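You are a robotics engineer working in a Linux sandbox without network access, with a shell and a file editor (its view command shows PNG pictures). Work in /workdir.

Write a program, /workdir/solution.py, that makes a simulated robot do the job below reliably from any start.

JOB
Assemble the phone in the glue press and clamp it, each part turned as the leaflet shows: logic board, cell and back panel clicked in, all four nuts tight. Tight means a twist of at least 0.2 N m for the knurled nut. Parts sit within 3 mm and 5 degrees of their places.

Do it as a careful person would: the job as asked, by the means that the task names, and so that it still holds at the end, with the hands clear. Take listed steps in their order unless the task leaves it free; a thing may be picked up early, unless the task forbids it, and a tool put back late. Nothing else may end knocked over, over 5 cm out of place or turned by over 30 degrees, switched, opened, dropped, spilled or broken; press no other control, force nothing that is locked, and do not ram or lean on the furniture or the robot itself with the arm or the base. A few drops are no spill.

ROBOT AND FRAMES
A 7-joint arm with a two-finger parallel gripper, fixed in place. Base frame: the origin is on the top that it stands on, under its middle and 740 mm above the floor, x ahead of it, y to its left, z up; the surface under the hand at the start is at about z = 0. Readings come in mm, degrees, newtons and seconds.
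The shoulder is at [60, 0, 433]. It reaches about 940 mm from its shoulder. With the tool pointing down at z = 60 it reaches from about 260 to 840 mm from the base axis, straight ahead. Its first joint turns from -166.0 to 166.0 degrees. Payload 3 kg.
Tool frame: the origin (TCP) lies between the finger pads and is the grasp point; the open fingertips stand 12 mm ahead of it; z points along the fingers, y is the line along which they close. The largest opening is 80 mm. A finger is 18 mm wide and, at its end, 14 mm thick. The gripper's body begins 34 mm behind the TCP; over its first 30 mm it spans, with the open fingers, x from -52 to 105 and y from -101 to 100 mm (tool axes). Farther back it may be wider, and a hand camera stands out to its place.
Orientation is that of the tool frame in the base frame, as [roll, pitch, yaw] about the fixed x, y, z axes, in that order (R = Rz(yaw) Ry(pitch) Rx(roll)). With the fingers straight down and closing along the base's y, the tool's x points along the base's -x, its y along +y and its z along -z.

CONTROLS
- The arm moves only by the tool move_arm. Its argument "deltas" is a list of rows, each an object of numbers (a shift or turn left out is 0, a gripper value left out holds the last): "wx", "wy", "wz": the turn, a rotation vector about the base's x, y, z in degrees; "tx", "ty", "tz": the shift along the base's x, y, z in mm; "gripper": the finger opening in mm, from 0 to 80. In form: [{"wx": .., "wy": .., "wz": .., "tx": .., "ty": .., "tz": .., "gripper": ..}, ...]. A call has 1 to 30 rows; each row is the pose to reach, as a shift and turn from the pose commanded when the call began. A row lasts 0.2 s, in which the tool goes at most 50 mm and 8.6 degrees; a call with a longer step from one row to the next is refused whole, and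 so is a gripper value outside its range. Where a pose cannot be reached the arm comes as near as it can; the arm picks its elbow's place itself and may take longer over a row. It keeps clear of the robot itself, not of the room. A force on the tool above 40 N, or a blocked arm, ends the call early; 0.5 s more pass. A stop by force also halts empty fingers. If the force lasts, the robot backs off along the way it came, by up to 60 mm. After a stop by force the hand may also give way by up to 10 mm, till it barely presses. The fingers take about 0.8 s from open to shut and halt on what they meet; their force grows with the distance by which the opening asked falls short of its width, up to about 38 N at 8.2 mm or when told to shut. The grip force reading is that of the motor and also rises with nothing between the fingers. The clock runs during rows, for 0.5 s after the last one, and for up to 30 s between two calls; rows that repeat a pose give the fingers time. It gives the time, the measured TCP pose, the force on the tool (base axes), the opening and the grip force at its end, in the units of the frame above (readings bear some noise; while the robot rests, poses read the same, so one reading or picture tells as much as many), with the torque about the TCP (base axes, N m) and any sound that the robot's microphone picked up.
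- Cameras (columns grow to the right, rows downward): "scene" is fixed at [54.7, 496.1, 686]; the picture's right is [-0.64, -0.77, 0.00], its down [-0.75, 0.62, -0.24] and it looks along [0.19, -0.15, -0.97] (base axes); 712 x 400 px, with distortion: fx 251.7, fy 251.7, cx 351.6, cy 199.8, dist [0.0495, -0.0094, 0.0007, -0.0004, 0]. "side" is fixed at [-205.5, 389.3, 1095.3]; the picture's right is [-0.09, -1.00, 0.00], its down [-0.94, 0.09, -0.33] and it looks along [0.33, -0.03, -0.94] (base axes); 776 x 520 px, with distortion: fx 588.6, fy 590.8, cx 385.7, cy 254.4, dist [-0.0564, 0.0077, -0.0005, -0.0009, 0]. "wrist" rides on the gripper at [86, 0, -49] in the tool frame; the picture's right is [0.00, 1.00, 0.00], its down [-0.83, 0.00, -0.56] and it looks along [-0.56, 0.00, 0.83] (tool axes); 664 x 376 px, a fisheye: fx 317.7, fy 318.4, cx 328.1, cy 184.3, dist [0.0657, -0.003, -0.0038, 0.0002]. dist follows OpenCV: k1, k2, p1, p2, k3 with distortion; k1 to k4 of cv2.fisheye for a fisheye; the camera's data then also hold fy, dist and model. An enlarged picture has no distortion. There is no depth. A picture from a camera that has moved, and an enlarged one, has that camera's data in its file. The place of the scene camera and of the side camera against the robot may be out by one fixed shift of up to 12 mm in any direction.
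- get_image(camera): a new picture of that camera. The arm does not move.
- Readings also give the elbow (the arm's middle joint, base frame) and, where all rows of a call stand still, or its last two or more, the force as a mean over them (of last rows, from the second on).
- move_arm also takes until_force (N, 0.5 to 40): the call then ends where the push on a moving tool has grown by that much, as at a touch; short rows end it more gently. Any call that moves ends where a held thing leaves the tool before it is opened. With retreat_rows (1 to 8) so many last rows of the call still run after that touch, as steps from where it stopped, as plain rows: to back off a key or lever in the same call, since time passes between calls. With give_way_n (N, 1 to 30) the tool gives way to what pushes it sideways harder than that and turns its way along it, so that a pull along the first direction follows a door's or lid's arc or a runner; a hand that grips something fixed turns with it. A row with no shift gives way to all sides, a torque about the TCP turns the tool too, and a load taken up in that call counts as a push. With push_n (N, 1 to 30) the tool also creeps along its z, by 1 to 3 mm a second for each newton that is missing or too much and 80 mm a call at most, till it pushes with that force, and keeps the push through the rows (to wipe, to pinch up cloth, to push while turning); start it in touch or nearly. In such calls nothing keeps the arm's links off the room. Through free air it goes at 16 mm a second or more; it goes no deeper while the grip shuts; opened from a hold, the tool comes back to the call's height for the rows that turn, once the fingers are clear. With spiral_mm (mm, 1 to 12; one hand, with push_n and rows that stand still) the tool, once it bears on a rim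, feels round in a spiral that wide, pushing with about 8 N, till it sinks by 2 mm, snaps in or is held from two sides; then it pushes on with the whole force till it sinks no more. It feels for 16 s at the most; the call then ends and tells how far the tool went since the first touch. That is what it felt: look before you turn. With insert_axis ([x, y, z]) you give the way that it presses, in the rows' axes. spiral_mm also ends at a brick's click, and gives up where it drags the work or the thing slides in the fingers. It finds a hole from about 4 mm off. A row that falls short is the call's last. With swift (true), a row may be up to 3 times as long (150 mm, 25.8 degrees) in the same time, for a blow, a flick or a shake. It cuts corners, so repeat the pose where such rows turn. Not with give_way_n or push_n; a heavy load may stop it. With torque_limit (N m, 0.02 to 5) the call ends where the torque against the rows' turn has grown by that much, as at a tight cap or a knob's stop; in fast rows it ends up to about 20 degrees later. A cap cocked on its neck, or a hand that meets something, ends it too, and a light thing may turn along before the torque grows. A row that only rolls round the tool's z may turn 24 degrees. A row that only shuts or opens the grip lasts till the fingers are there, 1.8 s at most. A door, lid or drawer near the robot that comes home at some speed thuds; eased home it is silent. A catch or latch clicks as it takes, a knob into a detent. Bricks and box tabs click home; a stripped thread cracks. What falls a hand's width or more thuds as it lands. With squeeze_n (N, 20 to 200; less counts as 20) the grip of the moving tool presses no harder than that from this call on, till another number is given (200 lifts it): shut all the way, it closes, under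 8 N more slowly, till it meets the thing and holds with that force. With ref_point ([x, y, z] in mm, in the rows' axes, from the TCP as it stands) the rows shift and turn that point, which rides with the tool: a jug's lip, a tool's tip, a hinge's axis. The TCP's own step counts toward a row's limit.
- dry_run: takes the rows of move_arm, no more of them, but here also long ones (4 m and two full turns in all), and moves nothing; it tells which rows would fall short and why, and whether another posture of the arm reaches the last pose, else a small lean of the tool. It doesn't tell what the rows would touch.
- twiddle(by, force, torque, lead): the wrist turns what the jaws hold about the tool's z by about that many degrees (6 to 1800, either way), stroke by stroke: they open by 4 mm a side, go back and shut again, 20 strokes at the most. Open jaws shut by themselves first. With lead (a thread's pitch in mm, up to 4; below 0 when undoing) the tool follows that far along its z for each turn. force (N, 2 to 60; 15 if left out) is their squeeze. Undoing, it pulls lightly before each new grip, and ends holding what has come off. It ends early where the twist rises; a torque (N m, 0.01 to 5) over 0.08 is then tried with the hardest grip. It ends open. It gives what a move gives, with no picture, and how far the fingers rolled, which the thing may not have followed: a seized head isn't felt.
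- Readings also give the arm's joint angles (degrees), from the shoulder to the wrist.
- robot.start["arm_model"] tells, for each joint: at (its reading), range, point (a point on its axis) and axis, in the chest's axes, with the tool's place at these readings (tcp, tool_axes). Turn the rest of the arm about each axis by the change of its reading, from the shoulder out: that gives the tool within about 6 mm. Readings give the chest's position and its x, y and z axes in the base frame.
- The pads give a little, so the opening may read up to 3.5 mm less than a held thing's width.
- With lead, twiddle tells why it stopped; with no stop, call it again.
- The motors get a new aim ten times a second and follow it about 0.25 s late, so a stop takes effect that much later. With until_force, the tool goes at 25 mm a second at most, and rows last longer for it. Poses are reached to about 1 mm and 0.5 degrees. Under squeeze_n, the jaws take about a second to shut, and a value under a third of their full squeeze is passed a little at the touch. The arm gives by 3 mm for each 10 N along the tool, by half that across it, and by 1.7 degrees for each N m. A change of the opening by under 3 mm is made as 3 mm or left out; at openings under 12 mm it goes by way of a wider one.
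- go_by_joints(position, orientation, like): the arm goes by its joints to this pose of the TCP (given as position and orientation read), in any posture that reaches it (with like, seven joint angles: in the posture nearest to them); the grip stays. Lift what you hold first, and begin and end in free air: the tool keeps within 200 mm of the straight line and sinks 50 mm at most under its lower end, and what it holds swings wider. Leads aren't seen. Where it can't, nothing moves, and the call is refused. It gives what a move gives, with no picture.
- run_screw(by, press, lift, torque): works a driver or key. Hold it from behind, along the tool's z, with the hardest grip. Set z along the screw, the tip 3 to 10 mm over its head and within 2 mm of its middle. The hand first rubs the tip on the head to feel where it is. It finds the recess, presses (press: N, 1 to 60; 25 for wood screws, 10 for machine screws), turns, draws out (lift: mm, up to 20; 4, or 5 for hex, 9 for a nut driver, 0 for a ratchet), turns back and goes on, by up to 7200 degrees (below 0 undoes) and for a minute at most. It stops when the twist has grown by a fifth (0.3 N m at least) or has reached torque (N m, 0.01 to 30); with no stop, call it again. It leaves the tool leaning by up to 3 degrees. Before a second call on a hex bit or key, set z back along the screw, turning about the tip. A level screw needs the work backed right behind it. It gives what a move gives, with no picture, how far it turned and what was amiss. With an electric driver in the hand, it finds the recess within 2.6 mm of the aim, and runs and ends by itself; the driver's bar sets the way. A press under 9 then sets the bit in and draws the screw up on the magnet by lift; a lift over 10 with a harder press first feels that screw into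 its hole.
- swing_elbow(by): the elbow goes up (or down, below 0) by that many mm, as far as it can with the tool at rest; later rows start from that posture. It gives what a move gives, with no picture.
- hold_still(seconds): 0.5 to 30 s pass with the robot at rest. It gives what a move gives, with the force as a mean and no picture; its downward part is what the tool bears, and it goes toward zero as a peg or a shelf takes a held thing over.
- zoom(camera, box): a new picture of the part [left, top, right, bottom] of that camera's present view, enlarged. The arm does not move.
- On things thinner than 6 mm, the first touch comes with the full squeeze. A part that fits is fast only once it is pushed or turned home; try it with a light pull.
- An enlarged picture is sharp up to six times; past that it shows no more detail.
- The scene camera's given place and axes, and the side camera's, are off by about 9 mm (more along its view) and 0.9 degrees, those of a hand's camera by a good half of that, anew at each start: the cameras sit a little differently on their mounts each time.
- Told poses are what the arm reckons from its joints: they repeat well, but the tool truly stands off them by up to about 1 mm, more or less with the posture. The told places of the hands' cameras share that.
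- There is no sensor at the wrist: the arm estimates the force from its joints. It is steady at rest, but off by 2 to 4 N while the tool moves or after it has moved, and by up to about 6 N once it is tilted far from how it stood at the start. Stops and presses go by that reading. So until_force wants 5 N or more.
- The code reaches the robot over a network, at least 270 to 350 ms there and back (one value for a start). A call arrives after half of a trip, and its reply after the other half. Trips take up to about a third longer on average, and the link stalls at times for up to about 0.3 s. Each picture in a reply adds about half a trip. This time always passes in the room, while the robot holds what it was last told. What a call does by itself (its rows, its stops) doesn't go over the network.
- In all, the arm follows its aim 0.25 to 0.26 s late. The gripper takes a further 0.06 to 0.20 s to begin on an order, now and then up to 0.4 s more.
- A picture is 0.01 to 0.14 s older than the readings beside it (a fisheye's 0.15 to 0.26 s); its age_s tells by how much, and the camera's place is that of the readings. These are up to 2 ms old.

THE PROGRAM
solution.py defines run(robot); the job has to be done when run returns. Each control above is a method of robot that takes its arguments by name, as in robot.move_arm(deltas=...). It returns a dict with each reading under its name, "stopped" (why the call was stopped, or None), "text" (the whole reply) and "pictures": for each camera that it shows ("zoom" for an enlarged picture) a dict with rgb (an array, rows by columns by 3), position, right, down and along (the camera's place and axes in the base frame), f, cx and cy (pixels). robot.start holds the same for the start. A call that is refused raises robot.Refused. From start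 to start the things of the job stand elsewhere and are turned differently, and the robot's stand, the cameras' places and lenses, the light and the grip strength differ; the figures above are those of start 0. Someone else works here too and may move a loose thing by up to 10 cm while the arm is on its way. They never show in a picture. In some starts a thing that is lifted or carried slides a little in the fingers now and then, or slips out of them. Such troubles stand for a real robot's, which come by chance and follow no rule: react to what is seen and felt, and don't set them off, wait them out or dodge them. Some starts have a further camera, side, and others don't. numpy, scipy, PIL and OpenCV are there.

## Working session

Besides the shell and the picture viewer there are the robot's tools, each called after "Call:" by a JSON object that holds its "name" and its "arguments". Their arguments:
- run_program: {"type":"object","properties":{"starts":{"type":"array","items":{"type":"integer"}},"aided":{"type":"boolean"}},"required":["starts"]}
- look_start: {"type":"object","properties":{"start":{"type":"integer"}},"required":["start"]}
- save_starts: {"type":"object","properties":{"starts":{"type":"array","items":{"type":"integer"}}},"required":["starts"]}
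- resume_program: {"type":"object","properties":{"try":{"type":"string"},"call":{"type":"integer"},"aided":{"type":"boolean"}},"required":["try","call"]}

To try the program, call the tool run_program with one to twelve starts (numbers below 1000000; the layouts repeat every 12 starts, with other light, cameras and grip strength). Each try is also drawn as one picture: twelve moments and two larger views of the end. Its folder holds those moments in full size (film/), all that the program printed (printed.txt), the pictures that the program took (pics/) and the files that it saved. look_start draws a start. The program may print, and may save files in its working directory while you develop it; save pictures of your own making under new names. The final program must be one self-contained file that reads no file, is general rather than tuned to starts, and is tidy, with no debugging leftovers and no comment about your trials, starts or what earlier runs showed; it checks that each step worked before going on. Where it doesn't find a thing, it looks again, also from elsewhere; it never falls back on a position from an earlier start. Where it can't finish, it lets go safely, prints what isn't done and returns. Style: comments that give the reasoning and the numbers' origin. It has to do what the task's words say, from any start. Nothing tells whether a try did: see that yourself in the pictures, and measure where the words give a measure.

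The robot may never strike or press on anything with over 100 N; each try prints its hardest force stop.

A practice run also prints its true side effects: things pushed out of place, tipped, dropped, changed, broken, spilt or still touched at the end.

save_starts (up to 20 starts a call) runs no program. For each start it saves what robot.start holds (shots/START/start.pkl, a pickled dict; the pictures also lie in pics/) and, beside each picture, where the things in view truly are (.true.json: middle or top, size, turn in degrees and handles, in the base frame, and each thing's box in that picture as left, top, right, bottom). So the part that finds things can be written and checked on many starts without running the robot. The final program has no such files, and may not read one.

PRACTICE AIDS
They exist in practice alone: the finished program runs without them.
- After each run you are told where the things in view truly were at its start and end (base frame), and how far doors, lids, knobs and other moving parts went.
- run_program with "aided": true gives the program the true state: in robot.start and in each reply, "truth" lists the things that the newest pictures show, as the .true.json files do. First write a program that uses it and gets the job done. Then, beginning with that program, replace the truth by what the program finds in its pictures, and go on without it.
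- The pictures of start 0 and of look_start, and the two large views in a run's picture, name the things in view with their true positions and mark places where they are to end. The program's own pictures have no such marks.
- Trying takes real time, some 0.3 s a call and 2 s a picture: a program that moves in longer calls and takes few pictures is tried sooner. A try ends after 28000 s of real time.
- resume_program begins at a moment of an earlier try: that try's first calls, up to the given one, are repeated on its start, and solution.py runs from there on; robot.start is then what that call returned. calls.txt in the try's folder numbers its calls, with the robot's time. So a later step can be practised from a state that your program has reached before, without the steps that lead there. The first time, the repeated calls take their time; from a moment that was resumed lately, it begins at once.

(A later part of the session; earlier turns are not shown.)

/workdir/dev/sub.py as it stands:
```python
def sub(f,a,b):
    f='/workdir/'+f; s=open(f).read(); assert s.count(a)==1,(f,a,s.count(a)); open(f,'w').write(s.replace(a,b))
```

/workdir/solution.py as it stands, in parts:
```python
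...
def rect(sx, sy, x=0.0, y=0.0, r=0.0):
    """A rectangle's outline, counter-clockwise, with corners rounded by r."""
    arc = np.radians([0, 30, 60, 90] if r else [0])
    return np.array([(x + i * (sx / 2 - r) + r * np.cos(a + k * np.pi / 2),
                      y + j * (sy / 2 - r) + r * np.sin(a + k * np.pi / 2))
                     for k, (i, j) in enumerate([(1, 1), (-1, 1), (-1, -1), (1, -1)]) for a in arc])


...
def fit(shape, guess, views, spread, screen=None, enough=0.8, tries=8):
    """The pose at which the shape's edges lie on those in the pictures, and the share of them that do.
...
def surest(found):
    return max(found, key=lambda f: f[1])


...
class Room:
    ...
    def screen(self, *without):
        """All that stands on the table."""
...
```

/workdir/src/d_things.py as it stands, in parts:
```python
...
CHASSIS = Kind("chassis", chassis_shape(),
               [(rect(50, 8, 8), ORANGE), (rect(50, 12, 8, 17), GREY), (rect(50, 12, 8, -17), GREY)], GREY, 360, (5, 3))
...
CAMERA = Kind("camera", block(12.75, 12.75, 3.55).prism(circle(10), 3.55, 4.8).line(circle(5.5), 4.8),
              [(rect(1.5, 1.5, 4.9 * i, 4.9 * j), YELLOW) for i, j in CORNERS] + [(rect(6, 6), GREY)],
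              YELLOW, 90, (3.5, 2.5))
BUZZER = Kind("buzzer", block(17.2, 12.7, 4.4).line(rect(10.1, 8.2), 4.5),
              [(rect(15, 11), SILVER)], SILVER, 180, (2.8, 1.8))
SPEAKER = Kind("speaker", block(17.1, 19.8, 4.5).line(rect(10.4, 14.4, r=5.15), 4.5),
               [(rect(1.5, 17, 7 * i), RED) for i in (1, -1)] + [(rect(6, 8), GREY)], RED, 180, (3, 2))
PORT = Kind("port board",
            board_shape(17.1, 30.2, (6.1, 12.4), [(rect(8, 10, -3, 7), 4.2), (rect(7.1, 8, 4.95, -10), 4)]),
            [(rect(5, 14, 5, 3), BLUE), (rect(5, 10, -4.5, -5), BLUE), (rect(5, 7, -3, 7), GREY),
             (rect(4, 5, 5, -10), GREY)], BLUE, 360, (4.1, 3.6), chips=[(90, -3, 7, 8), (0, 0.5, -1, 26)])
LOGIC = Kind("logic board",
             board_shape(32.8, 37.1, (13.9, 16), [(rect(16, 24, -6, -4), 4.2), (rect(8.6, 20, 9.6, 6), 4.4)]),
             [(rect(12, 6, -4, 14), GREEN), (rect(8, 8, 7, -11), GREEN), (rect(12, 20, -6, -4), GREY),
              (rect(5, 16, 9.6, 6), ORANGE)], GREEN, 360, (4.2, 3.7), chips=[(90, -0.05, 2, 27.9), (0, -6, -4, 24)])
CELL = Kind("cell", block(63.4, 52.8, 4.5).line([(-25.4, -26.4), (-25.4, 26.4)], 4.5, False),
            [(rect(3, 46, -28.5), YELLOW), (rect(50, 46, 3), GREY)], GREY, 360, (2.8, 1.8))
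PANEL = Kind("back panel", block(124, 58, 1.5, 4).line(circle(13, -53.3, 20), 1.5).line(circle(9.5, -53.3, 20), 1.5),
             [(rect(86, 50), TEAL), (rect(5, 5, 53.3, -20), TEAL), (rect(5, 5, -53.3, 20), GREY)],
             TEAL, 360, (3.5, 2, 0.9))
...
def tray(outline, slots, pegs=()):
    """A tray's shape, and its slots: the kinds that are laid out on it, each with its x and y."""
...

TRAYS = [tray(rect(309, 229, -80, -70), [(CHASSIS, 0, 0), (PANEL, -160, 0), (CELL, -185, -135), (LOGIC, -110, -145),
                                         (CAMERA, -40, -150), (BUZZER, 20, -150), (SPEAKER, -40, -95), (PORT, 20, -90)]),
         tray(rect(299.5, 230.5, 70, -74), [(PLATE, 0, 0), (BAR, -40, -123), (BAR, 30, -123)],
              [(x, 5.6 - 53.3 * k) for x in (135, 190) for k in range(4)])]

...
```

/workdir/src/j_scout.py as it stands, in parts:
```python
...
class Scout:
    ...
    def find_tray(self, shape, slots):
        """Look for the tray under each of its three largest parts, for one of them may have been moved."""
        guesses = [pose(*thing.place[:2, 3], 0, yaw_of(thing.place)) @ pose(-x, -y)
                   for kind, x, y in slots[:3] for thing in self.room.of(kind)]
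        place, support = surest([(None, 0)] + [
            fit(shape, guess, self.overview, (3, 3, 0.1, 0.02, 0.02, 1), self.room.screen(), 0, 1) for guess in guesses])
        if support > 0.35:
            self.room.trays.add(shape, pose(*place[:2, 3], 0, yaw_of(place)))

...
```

```bash
cd /workdir && python3 dev/build.py && python3 dev/names.py; awk 'length>120{print FILENAME": "FNR": "length}' src/*.py; cat src/a_geom.py; sed -n 1,60p src/g_room.py; cat src/h_pilot.py
```

```text
undefined set()
odd attrs ['Refused', 'T', '_replace', 'append', 'argmax', 'argmin', 'as_euler', 'as_matrix', 'as_rotvec', 'astype', 'clip', 'conj', 'copy', 'default_rng', 'from_euler', 'from_matrix', 'fun', 'get', 'imag', 'join', 'mean', 'move_arm', 'permutation', 'pop', 'prod', 'random', 'ravel', 'real', 'remove', 'reshape', 'sort', 'splitlines', 'startswith', 'tolist', 'transpose', 'values', 'zoom']
unused []
long [568, 1805] 2421
src/d_things.py: 173: 121
src/j_scout.py: 86: 121
"""Assemble the phone in the glue press and clamp it.

The wrist camera finds the press, the leaflet and the parts by fitting drawn shapes to the edges in its pictures.
Each part is taken with a grip that leaves the hand room at both ends, measured again in the fingers, put in its
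seat by feel, looked at there, and pressed home if it is one that clicks. Last, the nuts are turned down crosswise
till they resist. A part that slips or is moved is searched for and taken from where and how it then lies.
"""
from collections import namedtuple
from functools import lru_cache

import cv2
import numpy as np
from scipy import fft
from scipy.optimize import least_squares
from scipy.sparse.csgraph import dijkstra
from scipy.spatial.transform import Rotation

# ----------------------------------------------------------------------------
# Poses are 4 x 4 matrices; lengths are in mm and angles in degrees.
# ----------------------------------------------------------------------------

UP = np.array([0.0, 0.0, 1.0])


def pose(x=0.0, y=0.0, z=0.0, yaw=0.0):
    c, s = np.cos(np.radians(yaw)), np.sin(np.radians(yaw))
    return np.array([[c, -s, 0, x], [s, c, 0, y], [0, 0, 1, z], [0, 0, 0, 1.0]])


def twist(shift=(0, 0, 0), turn=(0, 0, 0)):
    """The pose made of a shift and a rotation vector."""
    m = np.eye(4)
    m[:3, :3] = cv2.Rodrigues(np.radians(np.asarray(turn, float)))[0]
    m[:3, 3] = shift
    return m


def inv(m):
    out = np.eye(4)
    out[:3, :3] = m[:3, :3].T
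    out[:3, 3] = -m[:3, :3].T @ m[:3, 3]
    return out


def apply(m, points):
    return np.asarray(points, float) @ m[:3, :3].T + m[:3, 3]


def turn_between(a, b):
    """The rotation vector, in base axes, that turns pose a into pose b."""
    return Rotation.from_matrix(b[:3, :3] @ a[:3, :3].T).as_rotvec(degrees=True)


def shifted(m, shift):
    out = m.copy()
    out[:3, 3] += shift
    return out


def yaw_of(m):
    return float(np.degrees(np.arctan2(m[1, 0] - m[0, 1], m[0, 0] + m[1, 1])))


def tilt_of(m):
    return float(np.degrees(np.arccos(np.clip(m[2, 2], -1, 1))))


def wrap(angle, period=360.0):
    return (angle + period / 2) % period - period / 2


def unit(v):
    return v / np.maximum(np.linalg.norm(v, axis=-1, keepdims=True), 1e-9)


def norm(v):
    return float(np.linalg.norm(v))
# ----------------------------------------------------------------------------
# Where the arm can go: its joints' limits, and what stands in the room.
# ----------------------------------------------------------------------------


class Chain:
    """The arm's kinematics, for many postures at once."""

    def __init__(self, start):
        model, chest, tool = start["arm_model"], np.eye(4), np.eye(4)
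        chest[:3, :3], chest[:3, 3] = np.transpose(start["chest axes"]), start["chest position"]
        tool[:3, :3], tool[:3, 3] = Rotation.from_matrix(np.transpose(model["tool_axes"])).as_matrix(), model["tcp"]
        self.tool, self.points = chest @ tool, apply(chest, model["point"])
        self.axes = unit(np.array(model["axis"]) @ chest[:3, :3].T)
        self.at = np.array(model["at"], float)
        self.low, self.high = np.array(model["range"], float).T
        self.shoulder = self.points[0]
        self.spins = np.zeros((7, 4, 4))        # each joint's turn is the exponential of its spin
        for spin, point, axis in zip(self.spins, self.points, self.axes):
            spin[:3, :3], spin[:3, 3] = np.cross(np.eye(3), axis), np.cross(point, axis)

    def forward(self, joints):
        """The tool's poses, and a point and the direction of each joint's axis."""
        m = np.tile(np.eye(4), (len(joints), 1, 1))
        points, axes = [], []
        for point, axis, k, angle in zip(self.points, self.axes, self.spins, np.radians(joints - self.at).T):
            points.append(m[:, :3, :3] @ point + m[:, :3, 3])
            axes.append(m[:, :3, :3] @ axis)
            m = m @ (np.eye(4) + np.sin(angle)[:, None, None] * k + (1 - np.cos(angle))[:, None, None] * (k @ k))
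        return m @ self.tool, np.stack(points, 1), np.stack(axes, 1)

    def guess(self, goals):
        """Postures with the elbow up, from which the goals are near."""
        out = goals[:, :2, 3] - 200 * goals[:, :2, 2] - self.shoulder[:2]
        bearing = np.degrees(np.arctan2(out[:, 1], out[:, 0]))
        yaw = np.degrees(np.arctan2(-goals[:, 0, 1], goals[:, 1, 1]))       # of the camera's side, reversed
        middle = (self.low[6] + self.high[6]) / 2
        joints = np.tile([0.0, 35, 0, 120, 0, 25, 0], (len(goals), 1))
        joints[:, 0], joints[:, 6] = bearing, wrap(bearing - yaw - middle) + middle
        return joints

    def solve(self, goals, seeds=None):
        """Postures for the goals by damped least squares, and which of them get there."""
        goals = np.array(goals)
        joints = self.guess(goals) if seeds is None else np.array(np.broadcast_to(seeds, (len(goals), 7)), float)
        low, high = self.low + 2, self.high - 2
        ease = np.array([1, 1, 0.02, 1, 1, 1, 1])       # joint 3 swings the elbow aside
        busy = np.arange(len(goals))
        for _ in range(40):
            tool, points, axes = self.forward(joints[busy])
            miss = np.c_[(goals[busy, :3, 3] - tool[:, :3, 3]) / 300,
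                         Rotation.from_matrix(goals[busy, :3, :3] @ tool[:, :3, :3].transpose(0, 2, 1)).as_rotvec()]
            rates = np.dstack([np.cross(axes, tool[:, None, :3, 3] - points) / 300, axes])
            off = np.abs(miss).max(1) > 1e-3
            busy, miss, rates = busy[off], miss[off], rates[off]
            if not len(busy):
                break
            now, free = joints[busy], np.tile(ease, (len(busy), 1))
            for _ in range(2):      # the second time without the joints that push against their ends
                eased = rates * free[..., None]
# ----------------------------------------------------------------------------
# Getting about: routes through the joints' space, and places to look from.
# ----------------------------------------------------------------------------


class Pilot:
    def __init__(self, arm, room):
        self.arm, self.room, self.chain = arm, room, room.chain
        self.dice = np.random.default_rng(0)
        self.held = None        # the thing in the fingers
        self.hold = None        # its pose in the tool frame

    @property
    def load(self):
        return apply(self.hold, self.held.kind.skin) if self.held else None

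    def look(self, point, field):
        """A picture in which the held thing counts as hiding what is behind it."""
        view = self.arm.look(point, field)
        if self.held:
            view.hand.add(self.held.kind.solid, self.arm.tcp @ self.hold, False)
        return view

    def ranked(self, tools, costs, seeds=None):
        """The numbers and postures of the poses that the arm reaches, the cheapest first."""
        joints, there = self.chain.solve(tools, seeds)
        costs = costs + self.chain.strain(joints) + np.abs(joints - self.arm.joints).max(1) / 150
        return [(k, joints[k]) for k in np.argsort(costs) if there[k]]

    def waypoints(self, start, end):
        """Postures along the way from one to another, but lifted and drawn in or out."""
        seeds = np.linspace(start, end, 5)
        along = self.chain.forward(seeds)[0]
        tools, height = [], along[[0, -1], 2, 3].max()
        for tool in along:
            out = np.r_[tool[:2, 3] - self.chain.shoulder[:2], 0]
            tools += [shifted(tool, unit(out) * (r - norm(out)) + UP * (height + lift - tool[2, 3]))
                      for r in (norm(out), 0.8 * norm(out), 320, 420) for lift in (10, 60, 130, 220, 320)]
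        joints, there = self.chain.solve(tools, np.repeat(seeds, len(tools) // len(seeds), 0))
        return joints[there]

    def route(self, start, end, clear):
        """The postures to stop at on the shortest way whose legs are clear. A leg is checked once it is wanted."""
        if clear(start, end):
            return [end]
        stops = np.array([start, end] + [q for q in self.waypoints(start, end) if clear(q, q)])
        places = self.chain.forward(stops)[0][:, :3, 3]
        lengths = np.linalg.norm(places[:, None] - places, axis=2) + np.abs(stops[:, None] - stops).max(2) + 100
        checked = set()
        while True:
            left, onward = dijkstra(lengths, indices=1, return_predecessors=True)
            if np.isinf(left[0]):
                return []
            path = [0]
            while path[-1] != 1:
                a, b = path[-1], onward[path[-1]]
                if (a, b) not in checked and not clear(stops[a], stops[b]):
                    lengths[a, b] = lengths[b, a] = np.inf
                    break
                checked.add((a, b))
                path.append(b)
            else:
                return list(stops[path[1:]])

    def travel(self, goal, joints):
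        """Go to the pose, in that posture, round all that is known to be in the way."""
        arm, obstacles, load, refused = self.arm, self.room.obstacles(self.held), self.load, []

        def clear(a, b):
            share = np.linspace(0, 1, int(np.abs(b - a).max() / 2) + 1 + (a is not b))[:, None]
            postures = a + (b - a) * share
            tools = self.chain.forward(postures)[0]
            path = tools[:, :3, 3]
            # go_by_joints refuses to stray by 200 mm or to sink by 50. Low down, a moved thing may stand anywhere.
            stray = np.linalg.norm(path - path[0] - (path[-1] - path[0]) * share, axis=1).max()
            lower_end = min(path[0, 2], path[-1, 2])
            return (stray < 170 and path[:, 2].min() > max(lower_end - 40, min(lower_end, 90) - 6)
                    and not any(np.allclose(np.r_[a, b], leg, atol=1) for leg in refused)
                    and all(self.room.is_free(obstacles, tools[k], arm.gap, postures[k], spare, load)
                            for k in self.dice.permutation(len(tools))))

        for _ in range(5):
            for most in (9, 4):
                spare = min(min(self.room.slacks(obstacles, t, arm.gap, q, load, most))
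                            for t, q in ((arm.tcp, arm.joints), (goal, joints))) - 1.5
                if route := self.route(arm.joints, joints, clear):
                    break
            for stop in route:
                leg = np.r_[arm.joints, stop]
                if not arm.go_by_joints(goal if stop is route[-1] else self.chain.forward(stop[None])[0][0], stop):
                    if arm.reply["stopped"]:
                        raise Trouble("stopped on the way: " + arm.reply["stopped"])
                    refused.append(leg)
                    break
            else:
                return bool(route)
        return False

    def go_to_view(self, point, tools, costs, seeds=None, spare=12):
        """Travel to the cheapest of the poses that is free and has the point in sight."""
        walls, obstacles, load, tries = self.room.walls(), self.room.obstacles(self.held), self.load, 0
        for k, joints in self.ranked(tools, costs, seeds):
            hidden = walls.distance(point[None])[0] > 1 and walls.hides(point[None], (tools[k] @ MOUNT)[:3, 3])[0]
            if not hidden and self.room.is_free(obstacles, tools[k], self.arm.gap, joints, spare, load):
                tries += 1
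                if self.travel(tools[k], joints):
                    return True
                if tries == 3:
                    break
        return False

    def go_to_see(self, point, distance, slant=0, pitches=(0, 15, 30), cost=lambda tool: 0):
        """Bring the camera to that distance from the point, to look down on it at about that slant."""
        tools, costs = [], []
        for lean, bearing in [(0, 0)] + [(s, b) for s in (15, 30, 45) for b in range(0, 360, 45)]:
            sight = (pose(yaw=bearing) @ twist(turn=(0, lean, 0)))[:3, 2]
            for turned in (hand((0, 0, 0), yaw, pitch) for yaw in range(0, 360, 30) for pitch in pitches):
                camera = turned @ MOUNT
                right, down, along = -sight @ camera[:3, :3]
                # The fingers come into the picture 17 degrees below its middle.
                if abs(right) < 0.4 and -0.6 < down < 0.1:
                    tools.append(shifted(turned, point + distance * sight - camera[:3, 3]))
                    costs.append(abs(lean - slant) / 10 + 4 * (1 - along) + cost(tools[-1]))
        return self.go_to_view(point, tools, np.array(costs))

    def go_to_peek(self, point, hover, joints):
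        """Go near the hover pose, to see the point along another line of sight: two lines give its depth."""
        first = unit((hover @ MOUNT)[:3, 3] - point)
        tools, costs = [], []
        for shift in [(0, 0, 60)] + [apply(pose(yaw=yaw), (out, 0, up)) for yaw in range(0, 360, 30)
                                     for out in (50, 90) for up in (25, 60, 100)]:
            tool = shifted(hover, shift)
            camera = tool @ MOUNT
            sight = unit(camera[:3, 3] - point)
            right, down, along = -sight @ camera[:3, :3]
            if abs(right) < 0.6 and -0.6 < down < 0.15:
                tools.append(tool)
                costs.append(max(0, 0.5 - norm(sight - first)) * 15 + 4 * (1 - sight[2]) + norm(shift) / 100)
        # A little chance in the choice gets a second look out of a glare.
        return bool(tools) and self.go_to_view(point, tools, costs + self.dice.random(len(costs)) / 2, joints, 6)
```

```bash
cd /workdir && cat src/i_plan.py
```

```text
# ----------------------------------------------------------------------------
# Choosing how to hold a thing, so that the hand has room both where it lies and where it goes.
# ----------------------------------------------------------------------------

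# Far things are reached only with the fingers leaning out, things beside the robot's mount with them
# leaning in. Leaning the other way, past 35 degrees, would put the camera on the table; past 57, the back.
PITCHES = (0, 8, -8, 16, -16, 24, -24, 30, -30, 35, -35, 41, 46, 50, 54, 57)
OPEN_TO_TAKE, OPEN_TO_LEAVE = 7.0, 3.5      # beyond the thing's width; the jaws make no step under 3 mm
CARRY = STUD_TOP + 8                        # the height of a load's underside on its way
MOST_DROP = 15.0                            # from the guides' tops to the chassis's floor, and a little

# A pose to work at: its posture, the shift that takes the hand clear, and how far a load has to fall from it.
Way = namedtuple("Way", "cost tool joints back drop")
NO_WAY = Way(np.inf, None, None, None, 0)


def cheaper(first, second):
    return second if second.cost < first.cost else first


def fingers_at(point, yaw, pitch):
    """The tool pose whose fingertips reach down to the point. Leaning fingers work with their lower corner."""
    side, corner = np.copysign(1, pitch), np.interp(abs(pitch), (0, 24, 48, 72), (-9, -3, 0.5, 3.5))
    return pose(*point, yaw) @ hand((side * corner, 0, 0), 0, pitch) @ twist((9 * side, 0, -TIP))


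def lean_cost(tools):
    lean = np.degrees(np.arccos(np.clip(-tools[..., 2, 2], -1, 1)))
    return lean / 25 + (lean / 35) ** 2


def turns_of(kind):
    """A round thing may be taken, and put down, at any turn."""
    return np.array([pose(yaw=yaw) for yaw in ((0,) if kind.period else range(0, 360, 10))])


def spans_of(kind, place):
    """Where the fingers can span a thing that lies so.

    Each span is a frame in the top face with y across the thing, the length and the width there, the bites and a cost.
    """
    faces = [(0, 0, 0), (180, 0, 0), (0, 90, 0)] + [(0, -90, 0), (90, 0, 0), (-90, 0, 0)] * bool(kind.period)
    for turn in faces:
        face = twist(kind.middle, turn)
        if (place @ turns_of(kind) @ face)[:, 2, 2].max() > 0.5:
            size = np.abs(kind.size @ face[:3, :3])
            deep = min(size[2] - 0.3, size[2] / 2 + 4)      # a round thing on its side has to be held below its middle
            bites = kind.bites if not any(turn) else (deep,) if turn[1] and not kind.period else (deep, deep / 2)
            for yaw in (0, 90, 180, 270) if kind.period or turn[1] else (0,):
                length, width = size[1::-1] if yaw % 180 else size[:2]
                yield face @ pose(0, 0, size[2] / 2, yaw), length * bool(kind.period or turn[1]), width, bites, 0
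    for yaw, x, y, width in kind.chips if place[2, 2] > 0.5 else ():
        yield from ((pose(x, y, kind.top, yaw + turn), 0, width, (kind.top - 2.4,), 4) for turn in (0, 180))


def grips_of(kind, place, pitches=PITCHES):
    """Tool poses in the thing's frame, the widths that they span, and costs for being off its middle or shallow."""
    found = []
    for frame, length, width, bites, cost in spans_of(kind, place):
        step = 3 if length < 40 else 6
        steps = int(max(0, length / 2 - 3) / step)
        for off in np.arange(-steps, steps + 1) * step if width + OPEN_TO_TAKE < 80 else ():
            for pitch in pitches:
                for rank, bite in enumerate(bites):
                    tool = frame @ fingers_at((off, 0, -bite), 0, pitch) @ twist((0, -jaw_middle(width), 0))
                    found.append((tool, round(width, 2), cost + 4 * abs(off) / (length or 1) + 1.6 * rank ** 3))
    return [np.array(column) for column in zip(*found)]


def tipped_by(kind, places):
    """The angles between these poses and the right way up."""
    return np.degrees(np.arccos(np.clip((places[..., 2, :3] @ kind.ups.T).max(-1), -1, 1)))


def least_tip(kind, grips):
    """How near to the right way up a hand at the table's level can bring a thing that it holds so."""
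    hands = np.array([hand((0, 0, 0), 0, pitch, roll) for pitch in range(-38, 59, 4) for roll in (-20, 0, 20)])
    return tipped_by(kind, hands[:, None] @ np.linalg.inv(grips)).min(0)


class Planner:
    def __init__(self, room):
        self.room, self.chain = room, room.chain
        self.dice = np.random.default_rng(0)
        self.failed = []        # tool poses that did not work: the next try should be a different one

    def postures(self, tools, weight=1.0):
        """Postures for an array of tool poses, and their costs: endless where the arm does not reach."""
        joints, costs = np.zeros(tools.shape[:-2] + (7,)), np.full(tools.shape[:-2], np.inf)
        sane = (tools[..., 2, 2] < 0.1) & (np.abs(tools[..., 2, 1]) < 0.7)      # else the palm is under the table
        if sane.any():
            joints[sane], there = self.chain.solve(tools[sane])
            costs[sane] = np.where(there, self.chain.strain(joints[sane]), np.inf)
        for tool in self.failed:
            costs += 4 * np.exp(-(((tools - tool)[..., :3, :] / (0.4, 0.4, 0.4, 25)) ** 2).sum((-2, -1)))
        return joints, costs + weight * lean_cost(tools)

    @staticmethod
    def cheapest(judge, tools, joints, costs):
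        """The best of the ways that `judge` makes of the poses; it can only add to their costs."""
        best = NO_WAY
        for k in np.argsort(costs):
            if costs[k] >= best.cost:
                break
            best = cheaper(best, judge(costs[k], tools[k], joints[k]))
        return best

    def way(self, cost, obstacles, tool, joints, gap, back, drop=0):
        """The way to a pose, if the hand can go straight back from it by that shift.

        Near its own mount the robot keeps a clearance that is only roughly known, so being there costs.
        """
        tools = [shifted(tool, back * share) for share in (0, 0.3, 0.6, 1)]
        postures, there = self.chain.solve(tools, joints)
        if not (there.all() and np.abs(postures - joints).max() < 40
                and all(self.room.is_free(obstacles, t, gap, q, 0.5) for t, q in zip(tools[1:], postures[1:]))):
            return NO_WAY
        slack = np.mean([min(self.room.slacks(self.room.stand, t, gap, q, most=8)) for t, q in zip(tools, postures)])
        return Way(cost + (8 - slack) / 2, tool, joints, back, drop)

    def taker(self, thing, width):
        """A judge of poses to take the thing from."""
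        # A tray may have been pushed. The hand keeps above the trays' level if it can, else above the thing's own.
        low, gap = max(0, thing.kind.lowest(thing.place)), width + OPEN_TO_TAKE
        floors = [TRAY_TOP] * bool(2 * thing.middle[2] - low > TRAY_TOP + 2) + [low] * bool(low < TRAY_TOP - 1)
        rooms = [self.room.obstacles(floor=floor) for floor in floors or [low]]

        def judge(cost, tool, joints):
            best, raised = NO_WAY, shifted(tool, UP * thing.stray)      # the tips may touch what a stray thing lies on
            for rank, obstacles in enumerate(rooms):
                if self.room.is_free(obstacles, raised, gap, joints, 1):
                    cost += 2 * rank + (3 - min(self.room.slacks(obstacles, raised, gap, joints, most=3))) / 2
                    # It is best lifted straight up; failing that, it is drawn back along the fingers.
                    for k, out in enumerate((UP, -tool[:3, 2])):
                        if best.cost > cost + 0.1:
                            back = out * max(40, (CARRY - thing.place[2, 3]) / max(out[2], 0.6))
                            best = cheaper(best, self.way(cost + 0.1 * k, obstacles, tool, joints, gap, back))
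                    break
            return best
        return judge

    def putter(self, thing, height, width, most_drop=MOST_DROP):
        """A judge of poses to put the thing down from. Where the fingers have no room, they let go higher up."""
        obstacles, gap = self.room.obstacles(thing, 0), width + OPEN_TO_LEAVE + 1.5

        def judge(cost, tool, joints):
            def free(drop):
                return self.room.is_free(obstacles, shifted(tool, UP * drop), gap, joints, 0.7)

            low, drop = 0.0, 0.0 if free(0) else most_drop
            if drop and not free(drop):
                return NO_WAY
            while drop - low > 0.3:
                low, drop = (low, (low + drop) / 2) if free((low + drop) / 2) else ((low + drop) / 2, drop)
            back = UP * max(25, CARRY - height - drop)
            return self.way(cost + 0.4 * drop, obstacles, shifted(tool, UP * drop), joints, gap, back, drop)
        return judge

    def poses_to_put(self, kind, place, grips):
        """For each grip, all the tool poses that have the thing at the place."""
        tools = np.concatenate([place @ turns_of(kind) @ end @ grips[:, None] for end in kind.ends], 1)
        return (tools, *self.postures(tools, 2))

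    def way_to_take(self, thing, place=None):
        """The best way to take the thing, with the cost of then putting it at the place, and the width held.

        Without a place, it is to be held so that it can be put down the right way up, or as nearly so as can be.
        """
        kind = thing.kind
        grips, widths, costs = grips_of(kind, thing.place)
        takes = thing.place @ turns_of(kind) @ grips[:, None]
        takes = (takes, *self.postures(takes))
        if place is None:
            costs = costs + least_tip(kind, grips) / 4
        least = costs + takes[2].min(1)
        if place is not None:
            puts = self.poses_to_put(kind, place, grips)
            least += puts[2].min(1)
            putters = {width: self.putter(thing, place[2, 3], width) for width in set(widths)}
        takers = {width: self.taker(thing, width) for width in set(widths)}
        best = NO_WAY, 0
        for k in np.argsort(least):
            if least[k] >= best[0].cost:
                break
            way = self.cheapest(takers[widths[k]], *(part[k] for part in takes))
            cost = costs[k] + way.cost
            if place is not None and cost < best[0].cost:
                cost += self.cheapest(putters[widths[k]], *(part[k] for part in puts)).cost
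            if cost < best[0].cost:
                best = way._replace(cost=cost), widths[k]
        return best

    def way_to_put(self, thing, hold, width, place):
        """The best way to put the thing, as it is held, at the place."""
        puts = self.poses_to_put(thing.kind, place, inv(hold)[None])
        return self.cheapest(self.putter(thing, place[2, 3], width), *(part[0] for part in puts))

    def way_to_tip(self, thing, hold, width, spot):
        """The best way to set a thing that is held the wrong way up on the spot, so that it falls the right way."""
        kind = thing.kind
        tools = [hand(spot, yaw, pitch, roll) for yaw in range(0, 360, 30) for pitch in range(-44, 90, 4)
                 for roll in (0, -12, 12, -24, 24, -36, 36)]
        tools = np.array([shifted(tool, np.r_[(spot - apply(tool @ hold, kind.middle))[:2], -kind.lowest(tool @ hold)])
                          for tool in tools])
        joints, costs = self.postures(tools, 0)
        # A flat thing falls the right way from 65 degrees. That is worth letting go a little above the table.
        tipped = tipped_by(kind, tools @ hold)
        costs += tipped / 4 + np.maximum(0, tipped - 65) * 0.75 + 4 * np.abs(tools[:, 2, 1])
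        return self.cheapest(self.putter(thing, 0, width, 2 * MOST_DROP), tools, joints, costs)

    def way_to_touch(self, spot, without, leeway, drag=np.zeros(3)):
        """The best way to set the shut fingertips on a spot, or within the leeway of it along its x and y."""
        obstacles, point = self.room.obstacles(without, 0), spot[:3, 3]
        tools = np.array([hand(point, yaw_of(spot) + turn, pitch) @ twist((9 * np.sign(pitch), 0, -TIP))
                          for turn in range(0, 360, 30) for pitch in PITCHES[:11]])
        joints, costs = self.postures(tools, 4)
        shifts = np.dstack(np.meshgrid(*(np.linspace(-x, x, 5) for x in leeway), [0])).reshape(-1, 3)
        shifts = apply(pose(yaw=yaw_of(spot)), np.unique(shifts, axis=0))
        shares = np.linspace(0, 1, int(norm(drag) / 8) + 2)

        def judge(cost, tool, joints):
            free = all(self.room.is_free(obstacles, shifted(tool, drag * share), 0, joints, 1.5) for share in shares)
            return self.way(cost, obstacles, tool, joints, 0, UP * max(20, CARRY - point[2])) if free else NO_WAY

        return self.cheapest(judge, [shifted(tool, shift) for tool in tools for shift in shifts],
                             np.repeat(joints, len(shifts), 0),
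                             (costs[:, None] + np.linalg.norm(shifts, axis=1) / 4).ravel())

    def drags(self, thing):
        """Shifts, the best first, that bring a hemmed-in or leaning thing to lie flat with room for the fingers."""
        kind, others, walls = thing.kind, self.room.screen(thing), self.room.walls()
        flat = kind.levelled(thing.place)
        low, lean = kind.lowest(thing.place), np.cross(turn_between(flat, thing.place), UP)
        downhill = unit(lean) * (norm(lean) > 4)
        # Its outline is taken 1 mm small, for it may touch what hems it in.
        outline = apply(flat, (kind.skin - kind.middle) * (1 - 2 / kind.size) + kind.middle)
        grips, widths, costs = grips_of(kind, flat, (0,))
        # The lanes between the press and the trays run along the press's axes, or nearly.
        bearings = np.r_[yaw_of(self.room.press) + np.arange(0, 360, 22.5), yaw_of(flat) + np.arange(0, 360, 90)]
        found = []
        for bearing in bearings:
            way, level, luck = pose(yaw=bearing)[:3, 0], 2 * kind.lowest(flat) - low, 1.5 * self.dice.random()
            found.append((luck + 2 * downhill @ way - 30, way * 15))        # blindly, if nothing else will do
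            for length in np.arange(2, 2 * kind.radius + 40, 2):
                heights = others.heights(outline + way * length)
                if heights.max() > level + 1:
                    if length > 6:      # at first it may seem to lie in what it touches
                        break
                    continue
                level = heights.max()
                if length < 12 or length % 6 == 0:
                    place = shifted(flat, way * length + UP * (level + 1 - kind.lowest(flat)))
                    room = max(self.room.finger_slack(others, tool, width + OPEN_TO_TAKE, 4) - cost / 4
                               for grip, width, cost in zip(grips, widths, costs) if cost % 4 == 0
                               for tool in (place @ turns_of(kind)[::3] @ grip) if abs(tool[2, 1]) < 0.3)
                    # What it leans on or lies against may also be something that is not known.
                    away = min(1, length / (1.5 * kind.radius)) * (1.5 + 2 * downhill @ way)
                    steady = (heights > level - 1).mean()
                    # Far out, or beside something tall, the hand has few ways to take it.
                    middle = apply(place, kind.middle)
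                    cramped = (max(0, norm((middle - self.chain.shoulder)[:2]) - 680) / 30
                               + (130 - walls.distance(middle[None] + 70 * UP, 130)[0]) / 30)
                    found.append((room + away + 3 * steady + luck - cramped - length / 60, way * length))
        return [shift for _, shift in sorted(found, key=lambda f: -f[0])]

    def way_to_turn(self, nut):
        """The best stroke for turning a nut clockwise: the way to its start, and the poses along it."""
        obstacles, gap = self.room.obstacles(), NUT.size[0] + OPEN_TO_TAKE
        # At this height the pads have the nut's rim all the way down the thread.
        point, best = apply(self.room.press @ nut.seat, UP), (NO_WAY, [])
        for pitch in sorted(range(-36, 50, 4), key=abs):
            tools = np.array([fingers_at(point, -7.5 * k, pitch) for k in range(48)])
            tools = tools @ twist((0, -jaw_middle(NUT.size[0]), 0))
            joints, costs = self.postures(tools, 2)
            if costs.min() + 2 > best[0].cost:
                continue
            costs += [0 if np.isfinite(cost) and self.room.is_free(obstacles, tool, gap, q, 1.5) else np.inf
                      for tool, q, cost in zip(tools, joints, costs)]
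            for first in range(48):
                # A stroke is under half a turn, for a row's turn counts from the call's start.
                for steps in (22, 16, 12, 8, 6, 5, 4, 3):
                    run = (first + np.arange(steps + 1)) % 48
                    cost = costs[run].mean() + 44 / steps
                    if cost < best[0].cost and np.abs(np.diff(joints[run], axis=0)).max() < 15:
                        way = self.way(cost, obstacles, tools[first], joints[first], gap, 30 * UP)
                        best = (way, tools[run]) if way.cost < best[0].cost else best
        return best
```

```bash
cd /workdir && cat > /tmp/e.py <<'E'
exec(open('dev/sub.py').read())
sub('src/d_things.py','''TRAYS = [tray(rect(309, 229, -80, -70), [(CHASSIS, 0, 0), (PANEL, -160, 0), (CELL, -185, -135), (LOGIC, -110, -145),
                                         (CAMERA, -40, -150), (BUZZER, 20, -150), (SPEAKER, -40, -95), (PORT, 20, -90)]),
''','''TRAYS = [tray(rect(309, 229, -80, -70),
              [(CHASSIS, 0, 0), (PANEL, -160, 0), (CELL, -185, -135), (LOGIC, -110, -145),
               (CAMERA, -40, -150), (BUZZER, 20, -150), (SPEAKER, -40, -95), (PORT, 20, -90)]),
''')
sub('src/j_scout.py','''        place, support = surest([(None, 0)] + [
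            fit(shape, guess, self.overview, (3, 3, 0.1, 0.02, 0.02, 1), self.room.screen(), 0, 1) for guess in guesses])
''','''        spread, screen = (3, 3, 0.1, 0.02, 0.02, 1), self.room.screen()
        place, support = surest([(None, 0)] + [fit(shape, one, self.overview, spread, screen, 0, 1) for one in guesses])
''')
E
python3 /tmp/e.py && python3 dev/build.py && python3 dev/names.py | tail -2; awk 'length>120{print FILENAME": "FNR": "length}' src/*.py; grep -c "hook\|pickle" solution.py; rm -rf /tmp/src_034; cp -r src /tmp/src_034
```

```text
unused []
long [] 2422
0
```

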